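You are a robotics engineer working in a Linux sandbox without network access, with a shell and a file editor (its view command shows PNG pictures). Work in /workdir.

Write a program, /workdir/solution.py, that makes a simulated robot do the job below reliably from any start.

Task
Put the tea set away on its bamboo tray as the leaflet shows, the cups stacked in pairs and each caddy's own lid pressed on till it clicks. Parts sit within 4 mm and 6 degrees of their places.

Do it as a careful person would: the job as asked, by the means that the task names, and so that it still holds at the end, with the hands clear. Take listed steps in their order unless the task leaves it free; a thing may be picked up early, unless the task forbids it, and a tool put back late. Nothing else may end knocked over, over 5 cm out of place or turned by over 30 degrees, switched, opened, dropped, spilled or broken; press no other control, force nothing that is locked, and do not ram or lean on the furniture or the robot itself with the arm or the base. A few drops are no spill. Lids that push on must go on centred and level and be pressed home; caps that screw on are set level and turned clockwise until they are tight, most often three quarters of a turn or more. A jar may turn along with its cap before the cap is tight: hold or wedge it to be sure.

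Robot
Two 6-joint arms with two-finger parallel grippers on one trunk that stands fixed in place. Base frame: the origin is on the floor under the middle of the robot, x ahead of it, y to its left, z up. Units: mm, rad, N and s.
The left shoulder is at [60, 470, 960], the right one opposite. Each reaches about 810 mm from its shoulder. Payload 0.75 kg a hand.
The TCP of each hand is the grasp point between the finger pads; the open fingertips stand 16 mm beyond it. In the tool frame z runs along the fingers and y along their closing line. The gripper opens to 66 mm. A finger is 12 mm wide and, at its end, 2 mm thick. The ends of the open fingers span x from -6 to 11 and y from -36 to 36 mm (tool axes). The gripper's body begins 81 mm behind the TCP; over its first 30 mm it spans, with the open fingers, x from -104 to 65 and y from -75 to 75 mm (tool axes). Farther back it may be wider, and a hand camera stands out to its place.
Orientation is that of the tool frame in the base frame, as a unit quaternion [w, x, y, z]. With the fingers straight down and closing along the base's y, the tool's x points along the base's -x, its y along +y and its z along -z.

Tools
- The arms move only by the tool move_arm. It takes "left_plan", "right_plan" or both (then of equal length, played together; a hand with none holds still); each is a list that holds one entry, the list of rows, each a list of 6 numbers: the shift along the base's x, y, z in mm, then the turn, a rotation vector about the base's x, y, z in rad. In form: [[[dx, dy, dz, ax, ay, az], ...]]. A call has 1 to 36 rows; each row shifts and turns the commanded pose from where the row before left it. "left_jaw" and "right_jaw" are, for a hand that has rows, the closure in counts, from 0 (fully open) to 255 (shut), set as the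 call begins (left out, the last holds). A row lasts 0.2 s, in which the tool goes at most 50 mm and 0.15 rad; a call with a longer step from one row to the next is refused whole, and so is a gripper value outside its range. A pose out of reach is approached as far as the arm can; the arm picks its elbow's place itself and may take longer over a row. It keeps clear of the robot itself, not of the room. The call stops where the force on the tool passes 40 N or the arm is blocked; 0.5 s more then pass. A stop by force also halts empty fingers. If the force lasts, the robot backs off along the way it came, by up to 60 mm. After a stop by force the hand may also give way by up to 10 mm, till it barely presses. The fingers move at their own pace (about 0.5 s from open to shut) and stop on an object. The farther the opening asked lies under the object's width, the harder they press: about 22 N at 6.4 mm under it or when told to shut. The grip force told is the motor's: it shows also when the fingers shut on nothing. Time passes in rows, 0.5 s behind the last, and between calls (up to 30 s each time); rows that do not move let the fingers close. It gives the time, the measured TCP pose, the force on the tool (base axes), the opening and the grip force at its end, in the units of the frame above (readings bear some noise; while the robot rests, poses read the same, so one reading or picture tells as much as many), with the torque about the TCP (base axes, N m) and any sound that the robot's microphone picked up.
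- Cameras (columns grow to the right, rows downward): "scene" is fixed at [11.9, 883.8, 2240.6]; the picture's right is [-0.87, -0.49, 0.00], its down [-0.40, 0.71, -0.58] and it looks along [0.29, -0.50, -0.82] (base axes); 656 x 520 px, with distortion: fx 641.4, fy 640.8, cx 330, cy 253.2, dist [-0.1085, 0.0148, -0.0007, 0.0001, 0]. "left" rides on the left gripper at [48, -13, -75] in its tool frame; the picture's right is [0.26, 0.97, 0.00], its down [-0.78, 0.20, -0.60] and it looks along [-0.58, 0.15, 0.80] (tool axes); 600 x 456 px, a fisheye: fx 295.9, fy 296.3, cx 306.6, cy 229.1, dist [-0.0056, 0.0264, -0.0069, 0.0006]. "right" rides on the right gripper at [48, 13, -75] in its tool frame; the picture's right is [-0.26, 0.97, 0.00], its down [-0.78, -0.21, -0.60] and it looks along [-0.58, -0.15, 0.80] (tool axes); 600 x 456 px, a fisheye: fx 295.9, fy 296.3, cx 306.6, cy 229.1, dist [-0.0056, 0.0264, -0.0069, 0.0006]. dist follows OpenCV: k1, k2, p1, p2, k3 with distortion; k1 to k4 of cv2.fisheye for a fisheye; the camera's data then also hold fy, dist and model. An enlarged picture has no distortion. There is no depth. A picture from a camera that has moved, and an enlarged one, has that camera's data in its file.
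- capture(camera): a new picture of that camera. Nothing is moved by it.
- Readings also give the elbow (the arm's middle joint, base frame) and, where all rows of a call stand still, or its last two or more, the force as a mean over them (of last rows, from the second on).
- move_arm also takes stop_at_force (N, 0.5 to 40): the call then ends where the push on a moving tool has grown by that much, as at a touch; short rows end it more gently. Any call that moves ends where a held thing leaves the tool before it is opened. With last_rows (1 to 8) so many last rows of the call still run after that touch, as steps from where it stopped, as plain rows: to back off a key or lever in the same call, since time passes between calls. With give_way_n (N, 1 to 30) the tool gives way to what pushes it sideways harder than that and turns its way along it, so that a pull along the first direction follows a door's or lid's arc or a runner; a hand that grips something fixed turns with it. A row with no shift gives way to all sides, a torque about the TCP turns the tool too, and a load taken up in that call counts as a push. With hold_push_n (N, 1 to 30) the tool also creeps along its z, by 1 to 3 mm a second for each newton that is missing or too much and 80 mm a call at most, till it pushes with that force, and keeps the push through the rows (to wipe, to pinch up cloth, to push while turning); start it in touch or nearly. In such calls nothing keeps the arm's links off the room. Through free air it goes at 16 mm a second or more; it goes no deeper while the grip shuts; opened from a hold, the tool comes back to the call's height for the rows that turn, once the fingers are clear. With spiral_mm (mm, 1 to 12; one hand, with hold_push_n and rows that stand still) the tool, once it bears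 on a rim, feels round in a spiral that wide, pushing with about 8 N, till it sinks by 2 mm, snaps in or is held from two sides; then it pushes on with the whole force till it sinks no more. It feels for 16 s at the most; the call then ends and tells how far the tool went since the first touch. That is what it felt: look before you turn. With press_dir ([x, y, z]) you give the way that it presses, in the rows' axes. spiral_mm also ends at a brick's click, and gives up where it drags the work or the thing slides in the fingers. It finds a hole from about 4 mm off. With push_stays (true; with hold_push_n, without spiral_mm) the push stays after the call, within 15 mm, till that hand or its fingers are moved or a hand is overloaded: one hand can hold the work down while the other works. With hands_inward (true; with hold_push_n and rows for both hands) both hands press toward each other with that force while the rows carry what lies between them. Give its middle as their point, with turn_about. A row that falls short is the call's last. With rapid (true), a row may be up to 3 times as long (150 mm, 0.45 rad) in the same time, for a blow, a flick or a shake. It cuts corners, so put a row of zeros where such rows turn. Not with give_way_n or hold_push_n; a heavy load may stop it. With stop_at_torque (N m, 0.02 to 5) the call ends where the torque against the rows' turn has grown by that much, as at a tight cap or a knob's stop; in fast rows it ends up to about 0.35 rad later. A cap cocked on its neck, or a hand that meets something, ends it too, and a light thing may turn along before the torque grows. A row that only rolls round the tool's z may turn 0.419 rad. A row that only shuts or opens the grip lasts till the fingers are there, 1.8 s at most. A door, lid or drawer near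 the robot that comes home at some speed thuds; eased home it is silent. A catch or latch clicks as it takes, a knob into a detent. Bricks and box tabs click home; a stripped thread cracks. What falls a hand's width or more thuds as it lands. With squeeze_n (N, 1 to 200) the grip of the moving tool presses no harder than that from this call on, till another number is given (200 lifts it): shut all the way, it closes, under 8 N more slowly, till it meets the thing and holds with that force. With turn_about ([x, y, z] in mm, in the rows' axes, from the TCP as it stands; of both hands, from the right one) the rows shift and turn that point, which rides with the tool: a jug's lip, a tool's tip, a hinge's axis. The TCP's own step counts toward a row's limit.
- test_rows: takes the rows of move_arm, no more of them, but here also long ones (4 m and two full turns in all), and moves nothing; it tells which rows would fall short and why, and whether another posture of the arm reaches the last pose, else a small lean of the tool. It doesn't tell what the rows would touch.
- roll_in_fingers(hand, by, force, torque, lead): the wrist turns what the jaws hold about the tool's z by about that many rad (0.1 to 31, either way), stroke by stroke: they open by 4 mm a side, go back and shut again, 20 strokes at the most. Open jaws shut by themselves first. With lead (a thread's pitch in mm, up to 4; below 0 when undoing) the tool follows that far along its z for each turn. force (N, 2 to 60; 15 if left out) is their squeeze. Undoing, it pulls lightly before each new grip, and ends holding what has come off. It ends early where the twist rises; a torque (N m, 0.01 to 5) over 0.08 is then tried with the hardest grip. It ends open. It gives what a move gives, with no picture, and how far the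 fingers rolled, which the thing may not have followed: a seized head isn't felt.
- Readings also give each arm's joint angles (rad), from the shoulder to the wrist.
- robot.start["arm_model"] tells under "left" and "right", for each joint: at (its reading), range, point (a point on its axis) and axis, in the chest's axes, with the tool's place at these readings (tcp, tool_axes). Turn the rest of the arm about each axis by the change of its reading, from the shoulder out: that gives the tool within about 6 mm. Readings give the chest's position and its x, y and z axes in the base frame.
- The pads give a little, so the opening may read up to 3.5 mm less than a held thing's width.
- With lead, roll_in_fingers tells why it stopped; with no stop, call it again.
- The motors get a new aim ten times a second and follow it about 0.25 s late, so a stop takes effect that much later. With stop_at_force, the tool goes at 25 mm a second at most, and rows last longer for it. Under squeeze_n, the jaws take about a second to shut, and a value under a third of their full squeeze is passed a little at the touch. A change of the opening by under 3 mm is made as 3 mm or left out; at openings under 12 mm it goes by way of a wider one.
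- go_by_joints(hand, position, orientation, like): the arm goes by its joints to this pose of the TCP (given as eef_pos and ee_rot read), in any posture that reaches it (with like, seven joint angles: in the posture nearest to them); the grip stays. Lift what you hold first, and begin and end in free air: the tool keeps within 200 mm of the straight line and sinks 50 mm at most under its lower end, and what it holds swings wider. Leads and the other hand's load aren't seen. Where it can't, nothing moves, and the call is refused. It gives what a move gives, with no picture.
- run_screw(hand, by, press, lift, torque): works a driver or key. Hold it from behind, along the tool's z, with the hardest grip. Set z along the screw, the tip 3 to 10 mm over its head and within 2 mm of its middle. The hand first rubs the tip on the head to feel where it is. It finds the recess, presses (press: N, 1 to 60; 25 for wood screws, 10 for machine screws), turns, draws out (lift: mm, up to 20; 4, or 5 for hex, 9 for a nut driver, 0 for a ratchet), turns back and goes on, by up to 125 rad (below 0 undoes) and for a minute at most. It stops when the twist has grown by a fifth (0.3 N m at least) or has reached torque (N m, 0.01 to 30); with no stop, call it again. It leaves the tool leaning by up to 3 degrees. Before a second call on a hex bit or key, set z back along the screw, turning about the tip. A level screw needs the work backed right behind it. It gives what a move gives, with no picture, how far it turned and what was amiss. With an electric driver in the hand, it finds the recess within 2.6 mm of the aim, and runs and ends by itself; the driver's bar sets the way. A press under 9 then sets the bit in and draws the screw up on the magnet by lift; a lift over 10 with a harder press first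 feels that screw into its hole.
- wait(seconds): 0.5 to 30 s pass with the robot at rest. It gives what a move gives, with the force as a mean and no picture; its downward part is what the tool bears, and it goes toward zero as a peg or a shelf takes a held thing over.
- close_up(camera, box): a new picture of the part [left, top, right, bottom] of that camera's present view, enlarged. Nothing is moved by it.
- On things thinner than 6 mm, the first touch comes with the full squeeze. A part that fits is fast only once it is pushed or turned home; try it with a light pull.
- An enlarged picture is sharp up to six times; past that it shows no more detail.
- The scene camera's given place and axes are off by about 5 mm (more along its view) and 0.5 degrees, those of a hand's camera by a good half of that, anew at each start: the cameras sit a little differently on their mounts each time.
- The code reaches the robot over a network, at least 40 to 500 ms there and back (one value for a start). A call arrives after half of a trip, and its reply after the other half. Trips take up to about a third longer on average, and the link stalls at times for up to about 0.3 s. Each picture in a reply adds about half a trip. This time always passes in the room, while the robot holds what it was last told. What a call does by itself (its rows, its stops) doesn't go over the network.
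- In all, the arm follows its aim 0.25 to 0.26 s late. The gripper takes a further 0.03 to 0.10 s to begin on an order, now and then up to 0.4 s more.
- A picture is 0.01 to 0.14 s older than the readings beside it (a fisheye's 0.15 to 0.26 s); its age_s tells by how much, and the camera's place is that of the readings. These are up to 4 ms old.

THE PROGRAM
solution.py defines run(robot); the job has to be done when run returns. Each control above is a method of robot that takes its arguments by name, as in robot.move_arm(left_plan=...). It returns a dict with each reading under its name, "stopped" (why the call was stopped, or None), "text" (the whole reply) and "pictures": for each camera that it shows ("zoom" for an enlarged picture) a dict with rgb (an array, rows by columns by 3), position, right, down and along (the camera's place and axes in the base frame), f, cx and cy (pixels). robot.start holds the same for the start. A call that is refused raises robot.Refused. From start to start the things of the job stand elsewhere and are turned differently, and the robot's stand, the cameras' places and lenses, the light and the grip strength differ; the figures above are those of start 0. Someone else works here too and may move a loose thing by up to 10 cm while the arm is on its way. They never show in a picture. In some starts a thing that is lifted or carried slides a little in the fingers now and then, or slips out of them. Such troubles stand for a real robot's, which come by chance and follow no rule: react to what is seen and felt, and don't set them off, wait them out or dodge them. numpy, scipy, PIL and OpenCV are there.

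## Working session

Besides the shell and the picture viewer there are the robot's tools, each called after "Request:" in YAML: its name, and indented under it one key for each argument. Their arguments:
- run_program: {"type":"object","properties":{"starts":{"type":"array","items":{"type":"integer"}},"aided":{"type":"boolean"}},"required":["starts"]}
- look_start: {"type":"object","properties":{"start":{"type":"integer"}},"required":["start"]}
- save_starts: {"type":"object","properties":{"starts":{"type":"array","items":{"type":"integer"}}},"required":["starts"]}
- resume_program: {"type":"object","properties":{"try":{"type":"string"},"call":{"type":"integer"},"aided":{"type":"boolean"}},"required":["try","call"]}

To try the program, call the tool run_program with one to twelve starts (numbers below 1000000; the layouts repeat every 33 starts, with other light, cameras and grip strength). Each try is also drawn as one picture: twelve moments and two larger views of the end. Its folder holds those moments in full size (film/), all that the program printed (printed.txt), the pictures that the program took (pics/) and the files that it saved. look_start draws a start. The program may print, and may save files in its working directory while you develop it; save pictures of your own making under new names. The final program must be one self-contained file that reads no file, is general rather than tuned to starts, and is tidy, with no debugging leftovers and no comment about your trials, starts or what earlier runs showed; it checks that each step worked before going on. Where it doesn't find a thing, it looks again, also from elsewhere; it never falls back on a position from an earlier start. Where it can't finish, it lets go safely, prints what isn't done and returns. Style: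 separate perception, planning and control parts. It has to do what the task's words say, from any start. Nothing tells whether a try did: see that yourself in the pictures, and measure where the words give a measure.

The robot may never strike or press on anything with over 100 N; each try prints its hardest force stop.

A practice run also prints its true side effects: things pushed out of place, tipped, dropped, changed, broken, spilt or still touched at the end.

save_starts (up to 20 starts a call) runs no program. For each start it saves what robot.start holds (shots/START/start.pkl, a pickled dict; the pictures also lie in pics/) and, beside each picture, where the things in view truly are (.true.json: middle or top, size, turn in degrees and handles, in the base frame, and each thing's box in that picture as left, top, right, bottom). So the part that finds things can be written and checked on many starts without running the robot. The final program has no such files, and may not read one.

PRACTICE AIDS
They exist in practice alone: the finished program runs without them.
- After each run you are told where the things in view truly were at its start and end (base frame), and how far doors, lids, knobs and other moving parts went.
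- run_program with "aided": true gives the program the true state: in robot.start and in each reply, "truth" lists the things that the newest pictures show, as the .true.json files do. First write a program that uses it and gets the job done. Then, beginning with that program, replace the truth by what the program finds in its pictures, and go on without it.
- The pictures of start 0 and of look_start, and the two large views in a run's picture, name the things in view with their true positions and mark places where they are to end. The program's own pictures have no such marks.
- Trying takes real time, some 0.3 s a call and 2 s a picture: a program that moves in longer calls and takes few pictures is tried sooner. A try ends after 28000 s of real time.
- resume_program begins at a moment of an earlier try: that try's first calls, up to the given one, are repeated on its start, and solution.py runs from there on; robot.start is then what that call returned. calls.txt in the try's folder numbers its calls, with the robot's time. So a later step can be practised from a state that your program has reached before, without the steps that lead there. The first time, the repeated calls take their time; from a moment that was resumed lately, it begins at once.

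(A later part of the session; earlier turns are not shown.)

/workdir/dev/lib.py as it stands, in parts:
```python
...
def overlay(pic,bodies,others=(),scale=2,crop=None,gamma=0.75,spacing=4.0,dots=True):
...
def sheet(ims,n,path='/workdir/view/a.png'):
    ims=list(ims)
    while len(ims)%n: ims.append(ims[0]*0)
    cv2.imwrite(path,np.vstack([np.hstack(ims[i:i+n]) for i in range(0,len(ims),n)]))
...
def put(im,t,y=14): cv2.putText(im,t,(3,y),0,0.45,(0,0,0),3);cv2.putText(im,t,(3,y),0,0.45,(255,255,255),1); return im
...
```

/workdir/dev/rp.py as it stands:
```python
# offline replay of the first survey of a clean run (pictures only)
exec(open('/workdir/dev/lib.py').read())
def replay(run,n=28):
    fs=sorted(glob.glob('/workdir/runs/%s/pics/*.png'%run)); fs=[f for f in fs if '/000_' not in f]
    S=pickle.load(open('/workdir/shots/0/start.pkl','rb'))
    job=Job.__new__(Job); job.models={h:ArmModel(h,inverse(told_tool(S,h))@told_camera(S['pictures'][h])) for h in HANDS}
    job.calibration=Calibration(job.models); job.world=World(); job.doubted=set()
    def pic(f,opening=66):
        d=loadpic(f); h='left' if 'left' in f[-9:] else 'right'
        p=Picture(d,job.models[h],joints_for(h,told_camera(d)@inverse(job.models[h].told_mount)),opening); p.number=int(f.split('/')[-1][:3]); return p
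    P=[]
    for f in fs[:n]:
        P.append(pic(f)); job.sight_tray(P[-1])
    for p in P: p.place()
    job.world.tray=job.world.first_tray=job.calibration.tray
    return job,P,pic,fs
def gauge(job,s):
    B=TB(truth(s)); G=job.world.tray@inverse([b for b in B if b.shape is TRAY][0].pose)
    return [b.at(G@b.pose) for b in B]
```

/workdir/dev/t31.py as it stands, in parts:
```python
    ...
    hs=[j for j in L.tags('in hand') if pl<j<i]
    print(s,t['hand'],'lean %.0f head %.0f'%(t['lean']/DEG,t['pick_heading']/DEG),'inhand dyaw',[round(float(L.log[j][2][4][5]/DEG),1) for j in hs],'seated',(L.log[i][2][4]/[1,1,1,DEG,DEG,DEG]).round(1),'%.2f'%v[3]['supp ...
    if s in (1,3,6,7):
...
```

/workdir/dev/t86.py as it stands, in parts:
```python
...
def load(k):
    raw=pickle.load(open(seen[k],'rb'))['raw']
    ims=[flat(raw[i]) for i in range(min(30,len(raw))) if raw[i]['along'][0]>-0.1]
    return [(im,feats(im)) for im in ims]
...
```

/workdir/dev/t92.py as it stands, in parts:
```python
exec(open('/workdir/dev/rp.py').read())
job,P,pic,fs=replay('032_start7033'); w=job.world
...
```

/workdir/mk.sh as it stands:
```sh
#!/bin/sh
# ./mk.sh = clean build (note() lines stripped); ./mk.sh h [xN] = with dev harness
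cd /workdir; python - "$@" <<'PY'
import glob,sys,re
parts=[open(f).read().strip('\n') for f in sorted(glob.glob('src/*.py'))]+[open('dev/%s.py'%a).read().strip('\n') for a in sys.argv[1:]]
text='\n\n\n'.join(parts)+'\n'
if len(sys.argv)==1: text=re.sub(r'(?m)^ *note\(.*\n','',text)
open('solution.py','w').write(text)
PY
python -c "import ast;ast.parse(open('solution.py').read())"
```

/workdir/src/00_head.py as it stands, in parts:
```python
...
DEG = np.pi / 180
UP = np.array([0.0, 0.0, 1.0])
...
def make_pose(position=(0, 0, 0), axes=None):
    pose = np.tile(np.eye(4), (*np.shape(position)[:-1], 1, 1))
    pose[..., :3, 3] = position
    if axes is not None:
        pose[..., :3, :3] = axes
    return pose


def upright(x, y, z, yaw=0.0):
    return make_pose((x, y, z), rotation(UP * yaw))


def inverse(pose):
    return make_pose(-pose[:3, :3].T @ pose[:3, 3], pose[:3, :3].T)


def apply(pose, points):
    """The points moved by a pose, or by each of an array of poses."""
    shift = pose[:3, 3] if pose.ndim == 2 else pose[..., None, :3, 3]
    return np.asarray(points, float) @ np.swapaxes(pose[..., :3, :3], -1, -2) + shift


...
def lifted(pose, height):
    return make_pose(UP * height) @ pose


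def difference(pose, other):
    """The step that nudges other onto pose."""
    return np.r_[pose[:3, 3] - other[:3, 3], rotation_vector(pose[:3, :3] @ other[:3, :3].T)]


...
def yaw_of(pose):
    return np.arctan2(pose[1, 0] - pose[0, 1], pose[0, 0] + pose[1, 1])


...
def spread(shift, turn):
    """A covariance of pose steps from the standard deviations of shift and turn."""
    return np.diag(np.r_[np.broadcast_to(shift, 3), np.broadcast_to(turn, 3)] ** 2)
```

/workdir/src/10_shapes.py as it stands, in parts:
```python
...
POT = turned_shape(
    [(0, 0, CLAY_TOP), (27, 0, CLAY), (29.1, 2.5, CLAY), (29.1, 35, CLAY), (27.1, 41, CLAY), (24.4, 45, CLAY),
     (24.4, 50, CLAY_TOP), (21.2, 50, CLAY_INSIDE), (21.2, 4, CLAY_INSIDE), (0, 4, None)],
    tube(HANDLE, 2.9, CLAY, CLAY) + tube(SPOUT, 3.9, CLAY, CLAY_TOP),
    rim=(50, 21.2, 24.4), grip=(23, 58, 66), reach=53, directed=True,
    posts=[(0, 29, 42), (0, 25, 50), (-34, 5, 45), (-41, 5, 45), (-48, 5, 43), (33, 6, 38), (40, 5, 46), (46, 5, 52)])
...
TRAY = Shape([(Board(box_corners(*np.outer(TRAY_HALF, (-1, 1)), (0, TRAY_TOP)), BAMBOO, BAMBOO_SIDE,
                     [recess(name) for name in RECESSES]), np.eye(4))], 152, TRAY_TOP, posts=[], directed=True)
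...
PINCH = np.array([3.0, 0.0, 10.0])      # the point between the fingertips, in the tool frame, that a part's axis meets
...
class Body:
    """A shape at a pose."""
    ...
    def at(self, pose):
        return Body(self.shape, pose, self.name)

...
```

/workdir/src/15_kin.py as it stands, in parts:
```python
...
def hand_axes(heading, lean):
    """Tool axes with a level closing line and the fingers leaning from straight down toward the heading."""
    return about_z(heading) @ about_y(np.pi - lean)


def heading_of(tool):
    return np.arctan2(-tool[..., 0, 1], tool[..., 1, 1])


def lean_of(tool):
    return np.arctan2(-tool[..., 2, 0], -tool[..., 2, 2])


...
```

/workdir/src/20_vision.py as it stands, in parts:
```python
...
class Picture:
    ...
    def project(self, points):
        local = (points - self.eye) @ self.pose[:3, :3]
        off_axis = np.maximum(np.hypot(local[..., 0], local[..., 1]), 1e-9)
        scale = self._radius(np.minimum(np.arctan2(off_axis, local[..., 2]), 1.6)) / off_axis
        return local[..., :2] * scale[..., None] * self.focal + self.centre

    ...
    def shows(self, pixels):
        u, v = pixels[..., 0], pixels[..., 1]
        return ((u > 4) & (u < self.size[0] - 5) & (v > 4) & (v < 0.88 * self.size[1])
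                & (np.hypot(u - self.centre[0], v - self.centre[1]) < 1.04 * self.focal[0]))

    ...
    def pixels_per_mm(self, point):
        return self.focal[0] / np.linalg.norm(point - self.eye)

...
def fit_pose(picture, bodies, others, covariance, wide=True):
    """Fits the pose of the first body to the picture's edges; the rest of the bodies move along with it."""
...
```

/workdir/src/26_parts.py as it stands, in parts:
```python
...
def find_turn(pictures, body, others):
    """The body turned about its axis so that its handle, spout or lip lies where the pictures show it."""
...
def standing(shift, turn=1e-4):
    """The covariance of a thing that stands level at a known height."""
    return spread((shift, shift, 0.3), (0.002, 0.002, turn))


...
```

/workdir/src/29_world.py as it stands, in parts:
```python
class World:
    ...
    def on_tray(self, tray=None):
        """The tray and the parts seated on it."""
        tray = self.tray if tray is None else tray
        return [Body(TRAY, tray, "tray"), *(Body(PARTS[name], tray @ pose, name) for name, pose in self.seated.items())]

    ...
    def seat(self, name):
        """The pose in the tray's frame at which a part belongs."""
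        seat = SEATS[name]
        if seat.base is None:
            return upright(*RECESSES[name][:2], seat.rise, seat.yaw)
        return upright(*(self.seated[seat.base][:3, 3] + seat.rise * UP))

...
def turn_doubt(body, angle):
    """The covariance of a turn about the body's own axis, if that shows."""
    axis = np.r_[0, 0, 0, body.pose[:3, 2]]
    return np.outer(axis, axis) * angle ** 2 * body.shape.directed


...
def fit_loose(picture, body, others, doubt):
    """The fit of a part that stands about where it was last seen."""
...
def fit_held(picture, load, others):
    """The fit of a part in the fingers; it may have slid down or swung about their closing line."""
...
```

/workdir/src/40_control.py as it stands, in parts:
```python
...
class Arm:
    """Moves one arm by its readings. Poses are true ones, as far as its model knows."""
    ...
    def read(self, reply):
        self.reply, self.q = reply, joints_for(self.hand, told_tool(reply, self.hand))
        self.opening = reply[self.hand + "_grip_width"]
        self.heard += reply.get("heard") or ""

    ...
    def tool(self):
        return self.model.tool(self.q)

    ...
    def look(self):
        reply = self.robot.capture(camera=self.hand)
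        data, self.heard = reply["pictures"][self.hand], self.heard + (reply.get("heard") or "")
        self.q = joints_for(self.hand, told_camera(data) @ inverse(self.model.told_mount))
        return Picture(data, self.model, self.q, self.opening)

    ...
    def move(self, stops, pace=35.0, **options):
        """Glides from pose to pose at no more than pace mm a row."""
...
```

View /workdir/view/a.png

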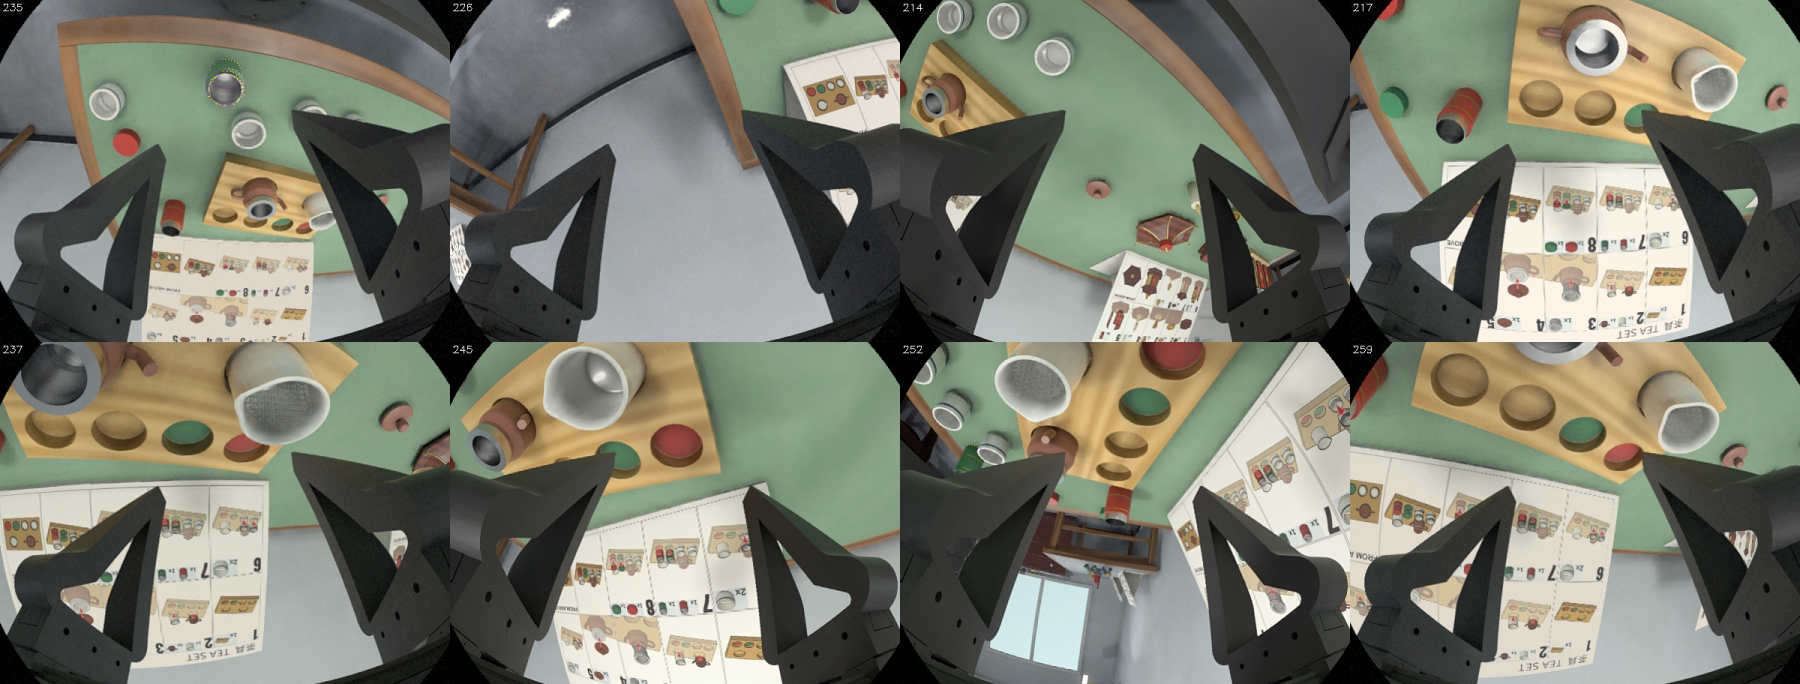

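```bash
cd /workdir
cat > dev/x12.py <<'EOF'
import time
def run(robot):
    arm = Arm(robot, 'left'); low = make_pose((500, 280, 850), hand_axes(0.3, 0.1))
    grey = lambda p: np.float32(cv2.cvtColor(p.rgb, cv2.COLOR_RGB2GRAY))
    def shift(a, b):
        g = [np.uint8(grey(x)) for x in (a, b)]
        pts = cv2.goodFeaturesToTrack(g[0], 200, 0.02, 8)
        new, ok, _ = cv2.calcOpticalFlowPyrLK(g[0], g[1], pts, None)
        return np.percentile(np.linalg.norm(new - pts, axis=-1)[ok > 0], 85)
    arm.move([lifted(low, 100)], 45)
    for drop in (25, 70):
        for pause in (0, 0.1, 0.2, 0.3, 0.5):
            arm.move([lifted(low, drop)], 45); arm.move([low], 45); q = arm.tool
            time.sleep(pause)
            a = arm.look(); time.sleep(1); b = arm.look()
            print(drop, pause, 'px %.2f' % shift(a, b), 'reply->rest %.2f' % np.linalg.norm(q[:3, 3] - b.tool[:3, 3]), 'cap->rest %.2f' % np.linalg.norm(a.tool[:3, 3] - b.tool[:3, 3]))
EOF
./mk.sh x12
cat > dev/t93.py <<'EOF'
exec(open('/workdir/dev/rp.py').read())
job,P,pic,fs=replay('032_start7028'); w=job.world
caps=[l.split()[:2] for l in open('runs/032_start7028/calls.txt') if 'capture' in l]
pot=Body(POT,w.tray@w.seat('pot'),'pot')
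for f,c in list(zip(fs,caps))[28:]:
    p=pic(f,60)
    if not p.shows(p.project(pot.position+30*UP)) or p.pixels_per_mm(pot.position)<1.2: continue
    t=fit_pose(p,[Body(TRAY,w.tray)],[],spread(2,0.01),wide=False)
    b=pot.at(t.pose@w.seat('pot')); fit=fit_pose(p,[b],[Body(TRAY,t.pose)],spread(1.5,0.02)+turn_doubt(b,4*DEG))
    if fit.support>0.4: print(p.number,c[1],'%.2f %.2f'%(t.support,fit.support),difference(fit.pose,b.pose)[:3].round(1),'yaw %.1f'%(difference(fit.pose,b.pose)[5]/DEG))
EOF
python dev/t93.py
```

```text
186 401.7 0.54 0.55 [2.2 0.4 4.1] yaw -4.2
190 408.1 0.81 0.83 [ 1.5 -0.4 -0.8] yaw 4.3
207 437.9 0.49 0.43 [ 0.4 -0.7 -0.1] yaw 0.0
213 445.0 0.44 0.77 [ 1.3 -0.9 -0.4] yaw 3.8
234 483.3 0.52 0.61 [ 0.1 -1.  -0.2] yaw 3.7
245 497.6 0.67 0.44 [ 0.8 -0.7 -0.6] yaw 4.3
273 543.8 0.66 0.42 [ 1.  -0.6 -0.3] yaw 4.3
287 574.1 0.38 0.47 [ 1.1 -0.3 -0.6] yaw 2.9
291 578.7 0.35 0.72 [ 0.8  0.4 -0.5] yaw -1.5
296 585.1 0.34 0.75 [ 0.8  0.4 -0.7] yaw -1.2
301 591.4 0.35 0.72 [ 0.8  0.4 -0.7] yaw -1.0
306 597.5 0.38 0.77 [ 1.2  0.7 -0.4] yaw -1.6
320 612.6 0.50 0.77 [ 0.9 -0.  -0.2] yaw -6.3
336 639.8 0.32 0.46 [-0.8 -0.6 -1. ] yaw 4.8
345 651.3 0.41 0.47 [-0.2 -0.5  0.4] yaw 4.3
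348 655.6 0.52 0.50 [-0.  -0.2  0.3] yaw 4.1
361 679.5 0.31 0.41 [ 1.5 -0.6 -1. ] yaw 2.5
364 683.2 0.31 0.48 [ 1.2 -0.5 -1. ] yaw 2.5
370 690.0 0.28 0.79 [ 1.3  0.9 -0.3] yaw -3.7
374 695.7 0.36 0.52 [ 1.2 -0.9 -0.8] yaw 3.2
422 770.1 0.39 0.41 [-0.2 -0.4  0.2] yaw 4.4
426 775.7 0.43 0.42 [ 0.3 -0.4  0.1] yaw 3.4
443 810.4 0.36 0.41 [ 1.3 -0.6 -0.4] yaw 4.0
453 824.7 0.44 0.43 [ 0.8 -0.7 -0. ] yaw 4.1
455 828.5 0.41 0.47 [ 0.6  0.5 -0.4] yaw 4.9
457 830.4 0.44 0.51 [0.3 0.3 0.1] yaw 4.9
465 838.2 0.47 0.47 [ 0.6 -0.   0.2] yaw 5.0
518 917.9 0.19 0.45 [ 1.5 -0.8 -0.4] yaw 3.9
563 986.8 0.30 0.51 [ 0.3 -0.2  0.4] yaw 5.1
```

Request:
run_program:
  starts: [7033,7028]
  aided: true

```text
start 7033: the program ran to its end; ended at 37 s after 41 calls; force stops 0; side effects: none; picture: runs/033_start7033/film.png
truly, at the start (base frame, mm): bamboo tea tray middle [531.0, 19.0, 753.0], turned 81.0 degrees; small clay pot middle [657.0, 278.0, 765.0], turned -122.0 degrees; steel infuser middle [475.0, 203.0, 759.0], turned -14.0 degrees; clay pot lid middle [512.0, 284.0, 753.0], turned 117.0 degrees; small pitcher middle [376.0, 243.0, 771.0], turned -7.0 degrees; tasting cup middle [346.0, 93.0, 756.0], turned -178.0 degrees; tasting cup middle [343.0, 11.0, 756.0], turned 2.0 degrees; tasting cup middle [377.0, -71.0, 756.0], turned 101.0 degrees; tasting cup middle [351.0, -271.0, 756.0], turned 16.0 degrees; green caddy middle [308.0, -113.0, 771.0], turned 0.0 degrees; red caddy middle [576.0, -177.0, 771.0], turned 92.0 degrees; green caddy lid middle [562.0, -291.0, 748.0], turned -165.0 degrees; red caddy lid middle [427.0, -254.0, 748.0], turned 137.0 degrees; battery candle middle [388.0, 415.0, 775.0], turned -90.0 degrees
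truly, at the end (base frame, mm): bamboo tea tray middle [531.0, 19.0, 753.0], turned 81.0 degrees; small clay pot middle [657.0, 278.0, 765.0], turned -122.0 degrees; steel infuser middle [475.0, 203.0, 759.0], turned -14.0 degrees; clay pot lid middle [512.0, 284.0, 753.0], turned 117.0 degrees; small pitcher middle [376.0, 243.0, 771.0], turned -7.0 degrees; tasting cup middle [346.0, 93.0, 756.0], turned -178.0 degrees; tasting cup middle [343.0, 11.0, 756.0], turned 2.0 degrees; tasting cup middle [377.0, -71.0, 756.0], turned 101.0 degrees; tasting cup middle [351.0, -271.0, 756.0], turned 16.0 degrees; green caddy middle [308.0, -113.0, 771.0], turned 0.0 degrees; red caddy middle [576.0, -177.0, 771.0], turned 92.0 degrees; green caddy lid middle [562.0, -291.0, 748.0], turned -165.0 degrees; red caddy lid middle [427.0, -254.0, 748.0], turned 137.0 degrees; battery candle middle [388.0, 415.0, 775.0], turned -90.0 degrees; lantern roof middle [528.0, 490.0, 772.0], turned -80.0 degrees; candle cup middle [373.0, 485.0, 757.0], turned -90.0 degrees
25 0 px 6.25 reply->rest 1.12 cap->rest 1.13
25 0.1 px 3.41 reply->rest 1.41 cap->rest 0.99
25 0.2 px 2.11 reply->rest 2.02 cap->rest 0.60
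25 0.3 px 0.45 reply->rest 1.50 cap->rest 0.29
25 0.5 px 0.32 reply->rest 1.02 cap->rest 0.32
70 0 px 6.39 reply->rest 1.03 cap->rest 1.27
70 0.1 px 1.50 reply->rest 0.55 cap->rest 0.28
70 0.2 px 0.55 reply->rest 0.59 cap->rest 0.28
70 0.3 px 0.48 reply->rest 0.54 cap->rest 0.35
70 0.5 px 0.68 reply->rest 0.67 cap->rest 0.37

start 7028: the program ran to its end; ended at 39 s after 41 calls; force stops 0; side effects: none; picture: runs/033_start7028/film.png
truly, at the start (base frame, mm): bamboo tea tray middle [562.0, 11.0, 753.0], turned 179.0 degrees; small clay pot middle [632.0, 360.0, 765.0], turned -175.0 degrees; steel infuser middle [416.0, 350.0, 759.0], turned 57.0 degrees; clay pot lid middle [356.0, 195.0, 753.0], turned 60.0 degrees; small pitcher middle [548.0, 172.0, 771.0], turned 129.0 degrees; tasting cup middle [385.0, 93.0, 756.0], turned -103.0 degrees; tasting cup middle [317.0, 123.0, 756.0], turned 92.0 degrees; tasting cup middle [466.0, -160.0, 756.0], turned 69.0 degrees; tasting cup middle [364.0, -166.0, 756.0], turned -148.0 degrees; green caddy middle [542.0, -185.0, 771.0], turned 3.0 degrees; red caddy middle [681.0, -125.0, 771.0], turned 13.0 degrees; green caddy lid middle [420.0, -279.0, 748.0], turned -137.0 degrees; red caddy lid middle [691.0, -213.0, 748.0], turned -44.0 degrees; battery candle middle [438.0, 465.0, 775.0], turned -90.0 degrees
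truly, at the end (base frame, mm): bamboo tea tray middle [562.0, 11.0, 753.0], turned 179.0 degrees; small clay pot middle [632.0, 360.0, 765.0], turned -175.0 degrees; steel infuser middle [416.0, 350.0, 759.0], turned 57.0 degrees; clay pot lid middle [356.0, 195.0, 753.0], turned 60.0 degrees; small pitcher middle [548.0, 172.0, 771.0], turned 129.0 degrees; tasting cup middle [385.0, 93.0, 756.0], turned -103.0 degrees; tasting cup middle [317.0, 123.0, 756.0], turned 92.0 degrees; tasting cup middle [466.0, -160.0, 756.0], turned 69.0 degrees; tasting cup middle [364.0, -166.0, 756.0], turned -148.0 degrees; green caddy middle [542.0, -185.0, 771.0], turned 3.0 degrees; red caddy middle [681.0, -125.0, 771.0], turned 13.0 degrees; green caddy lid middle [420.0, -279.0, 748.0], turned -137.0 degrees; red caddy lid middle [691.0, -213.0, 748.0], turned -44.0 degrees; battery candle middle [438.0, 465.0, 775.0], turned -90.0 degrees; candle cup middle [423.0, 535.0, 757.0], turned -90.0 degrees; lantern roof middle [578.0, 540.0, 772.0], turned -80.0 degrees
25 0 px 2.79 reply->rest 1.37 cap->rest 0.66
25 0.1 px 1.11 reply->rest 1.61 cap->rest 0.41
25 0.2 px 1.59 reply->rest 1.85 cap->rest 0.54
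25 0.3 px 1.06 reply->rest 2.07 cap->rest 0.46
25 0.5 px 0.60 reply->rest 1.53 cap->rest 0.40
70 0 px 1.34 reply->rest 0.58 cap->rest 0.36
70 0.1 px 1.01 reply->rest 0.92 cap->rest 0.42
70 0.2 px 0.58 reply->rest 0.71 cap->rest 0.42
70 0.3 px 1.00 reply->rest 1.57 cap->rest 0.28
70 0.5 px 0.66 reply->rest 1.01 cap->rest 0.37
```

```bash
cd /workdir && cat > dev/t94.py <<'EOF'
exec(open('/workdir/dev/rp.py').read())
job,P,pic,fs=replay('032_start7028'); w=job.world
num=lambda f:int(f.split('/')[-1][:3])
caps=[l.split()[:2] for l in open('runs/032_start7028/calls.txt') if 'capture' in l]
sel=[(f,c) for f,c in zip(fs,caps) if num(f)<=190][-10:]
ims=[]
for f,c in sel:
    p=pic(f,57); print(p.number,c,p.tool[:3,3].round(),'lean %.0f head %.0f'%(lean_of(p.tool)/DEG,heading_of(p.tool)/DEG))
    ims.append(put(overlay(p,[],scale=1),'%d %s'%(p.number,c[1])))
sheet([cv2.resize(i[:330,80:520],None,fx=.8,fy=.8,interpolation=cv2.INTER_AREA) for i in ims],5)
EOF
python dev/t94.py
```

```text
152 ['121', '349.4'] [362.  -2. 845.] lean 11 head -18
154 ['123', '352.8'] [361.  -4. 793.] lean 11 head -18
159 ['128', '360.5'] [361.  -2. 831.] lean 10 head -17
163 ['131', '369.5'] [352.  -5. 850.] lean 10 head 25
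166 ['134', '375.5'] [357.  -3. 813.] lean 40 head 25
171 ['139', '381.7'] [356.   0. 805.] lean 40 head 25
173 ['141', '387.2'] [614. -25. 837.] lean 39 head 24
176 ['143', '390.6'] [616. -25. 818.] lean 37 head 24
186 ['153', '401.7'] [619. -24. 795.] lean 39 head 24
190 ['157', '408.1'] [587. -39. 853.] lean 40 head 24
```

View /workdir/view/a.png

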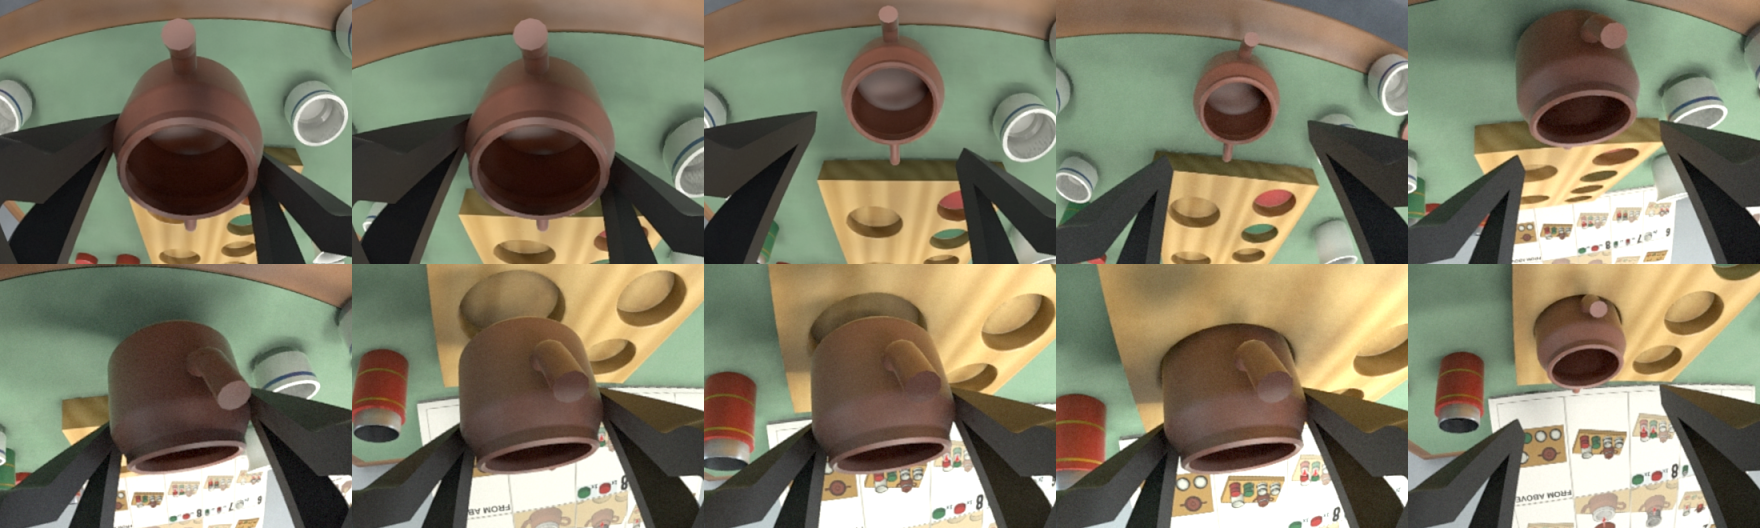

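```bash
cd /workdir && cat > dev/t95.py <<'EOF'
exec(open('/workdir/dev/rp.py').read())
job,P,pic,fs=replay('032_start7028'); w=job.world
G=lambda n,o: pic([f for f in fs if '/%03d_'%n in f][0],o)
p=G(163,66); b=Body(POT,upright(362,0,740,np.pi),'pot'); b=find_turn([p],b.at(fit_pose(p,[b],[],standing(5)).pose),[])
fit=fit_loose(p,b,[],5); print(163,fit.support,yaw_of(fit.pose)/DEG); b=b.at(fit.pose)
p=G(166,66); fit=fit_loose(p,b,[],2); print(166,fit.support,yaw_of(fit.pose)/DEG); b=b.at(fit.pose)
p=G(171,56.5); load=b.at(inverse(p.tool)@make_pose(np.r_[apply(p.tool,PINCH)[:2],765])@make_pose(axes=b.pose[:3,:3]))
ims=[]
for n in (171,173,176,186):
    p=G(n,56.5); fit=fit_held(p,load,w.on_tray()); d=difference(fit.pose,p.tool@load.pose)
    print(n,'%.2f'%fit.support,d[:3],d[3:]/DEG,'yaw',yaw_of(fit.pose)/DEG,'sd',np.sqrt(fit.covariance[5,5])/DEG); load=load.at(inverse(p.tool)@fit.pose)
    ims.append(put(overlay(p,[load.at(fit.pose)],w.on_tray(),scale=3,crop=440),str(n)))
print(yaw_of(w.tray)/DEG)
sheet(ims,4)
EOF
python dev/t95.py
```

```text
163 0.6610634974959361 8.30074205628973
166 0.5672823255051958 8.725217350993134
171 0.56 [ 0.91  0.78 -0.06] [ 0.85 -1.36  0.07] yaw 8.795107450594356 sd 2.188734627312522
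173 0.55 [-0.97 -1.14  0.33] [-0.01 -1.86 -0.62] yaw 7.346995186222331 sd 0.6694759131911926
176 0.52 [-2.51  0.09 -0.43] [ 0.2   1.93 -0.23] yaw 7.623307780978266 sd 1.2129958502576041
186 0.58 [ 0.23  0.14 -0.04] [ 0.04 -0.02 -0.62] yaw 6.40449013770328 sd 0.33878713706417235
179.40118494528676
```

View /workdir/view/a.png

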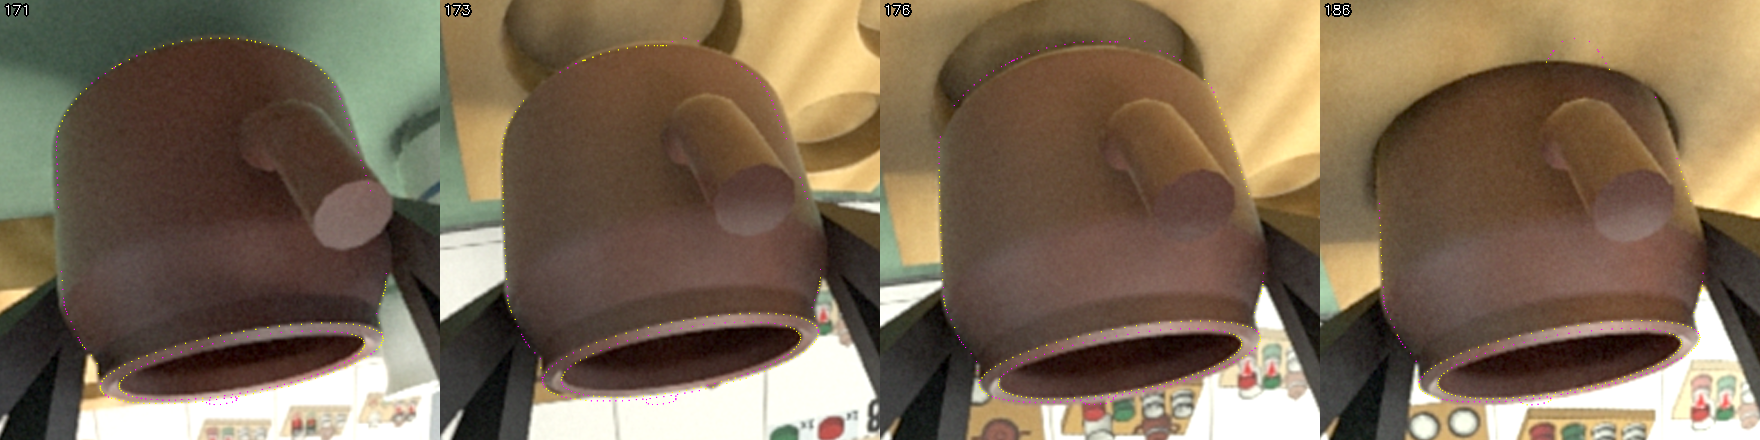

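```bash
cd /workdir && cat > dev/t95.py <<'EOF'
exec(open('/workdir/dev/rp.py').read())
job,P,pic,fs=replay('032_start7028'); w=job.world
G=lambda n,o: pic([f for f in fs if '/%03d_'%n in f][0],o)
ims=[]
cap=POT.solids[-1][0]
for variant in ('signed','unsigned'):
    if variant=='unsigned': cap.colours[-1]=np.nan
    p=G(159,66); b=Body(POT,upright(362,0,740,np.pi),'pot'); b=find_turn([p],b.at(fit_pose(p,[b],[],standing(5)).pose),[])
    print(variant,yaw_of(b.pose)/DEG)
    for n,d in ((159,2),(163,5),(166,2)):
        p=G(n,66); fit=fit_loose(p,b,[],d); print(n,'%.2f'%fit.support,fit.count,yaw_of(fit.pose)/DEG); b=b.at(fit.pose)
    p=G(171,56.5); load=b.at(inverse(p.tool)@make_pose(np.r_[apply(p.tool,PINCH)[:2],765])@make_pose(axes=b.pose[:3,:3]))
    for n in (171,173,176,186):
        p=G(n,56.5); fit=fit_held(p,load,w.on_tray()); d=difference(fit.pose,p.tool@load.pose)
        print(n,'%.2f'%fit.support,fit.count,d[:3],d[3:]/DEG,'yaw',(yaw_of(fit.pose)/DEG).round(1),'sd %.1f'%(np.sqrt(fit.covariance[5,5])/DEG)); load=load.at(inverse(p.tool)@fit.pose)
        ims.append(put(overlay(p,[load.at(fit.pose)],w.on_tray(),scale=3,crop=400),str(n)))
print(yaw_of(w.tray)/DEG)
sheet(ims,4)
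EOF
python dev/t95.py
```

```text
signed -169.99577006198308
159 0.62 240 -170.98541400525485
163 0.67 202 -171.72863218197904
166 0.57 281 -172.72833193101908
171 0.57 305 [ 0.86  0.81 -0.05] [ 0.88 -1.37 -0.01] yaw -172.7 sd 0.5
173 0.55 312 [-1.23 -1.19  0.33] [-0.03 -1.73 -2.23] yaw -175.8 sd 0.4
176 0.49 313 [-2.23  0.1  -0.45] [0.22 1.8  0.59] yaw -174.7 sd 0.5
186 0.59 251 [ 0.42  0.19 -0.05] [ 0.03 -0.09 -0.48] yaw -175.8 sd 0.2
unsigned -169.9931415095597
159 0.62 239 -170.9746617383214
163 0.67 204 -171.81758403287634
166 0.57 285 -169.2862971856291
171 0.57 305 [ 0.87  0.84 -0.05] [ 0.92 -1.37 -0.6 ] yaw -169.9 sd 0.3
173 0.55 311 [-1.18 -1.21  0.36] [-0.04 -1.82 -0.05] yaw -170.8 sd 2.3
176 0.49 312 [-2.28  0.09 -0.49] [ 0.16  1.91 -0.09] yaw -170.3 sd 2.3
186 0.56 252 [ 0.39  0.19 -0.05] [ 0.04 -0.07 -0.  ] yaw -170.9 sd 2.3
179.40118494528676
```

View /workdir/view/a.png

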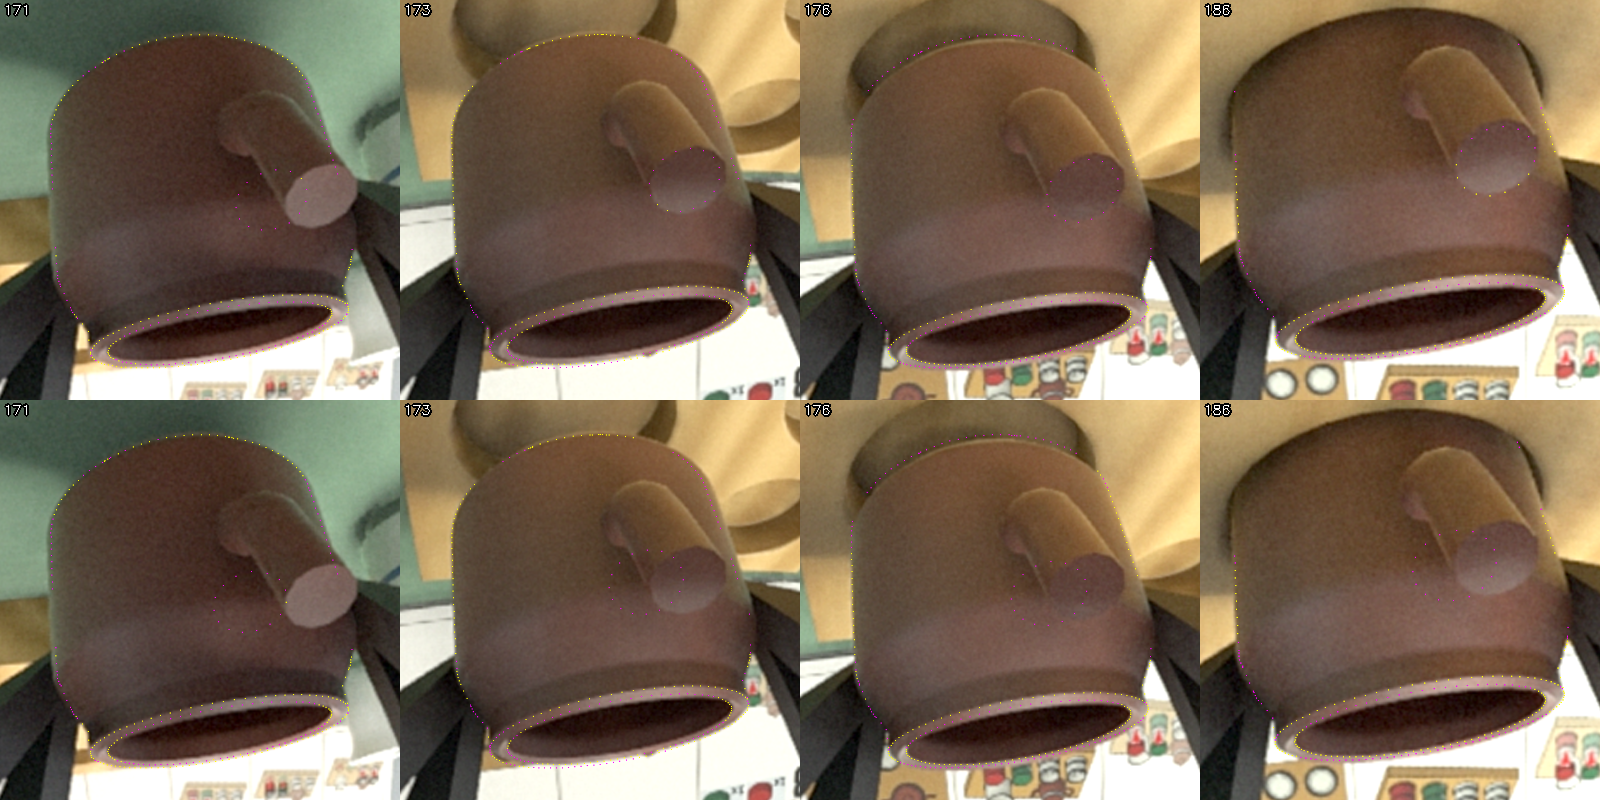

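```bash
cd /workdir && wc -l src/* && cat mk.sh
```

```text
   107 src/00_head.py
   303 src/10_shapes.py
   121 src/15_kin.py
   270 src/20_vision.py
    99 src/25_find.py
   120 src/26_parts.py
    65 src/27_clutter.py
    36 src/28_obstacles.py
    49 src/28_strays.py
   156 src/29_world.py
    76 src/30_plan.py
   290 src/32_grasp.py
    85 src/34_route.py
   165 src/40_control.py
   532 src/50_task.py
  2474 total
#!/bin/sh
# ./mk.sh = clean build (note() lines stripped); ./mk.sh h [xN] = with dev harness
cd /workdir; python - "$@" <<'PY'
import glob,sys,re
parts=[open(f).read().strip('\n') for f in sorted(glob.glob('src/*.py'))]+[open('dev/%s.py'%a).read().strip('\n') for a in sys.argv[1:]]
text='\n\n\n'.join(parts)+'\n'
if len(sys.argv)==1: text=re.sub(r'(?m)^ *note\(.*\n','',text)
open('solution.py','w').write(text)
PY
python -c "import ast;ast.parse(open('solution.py').read())"
```

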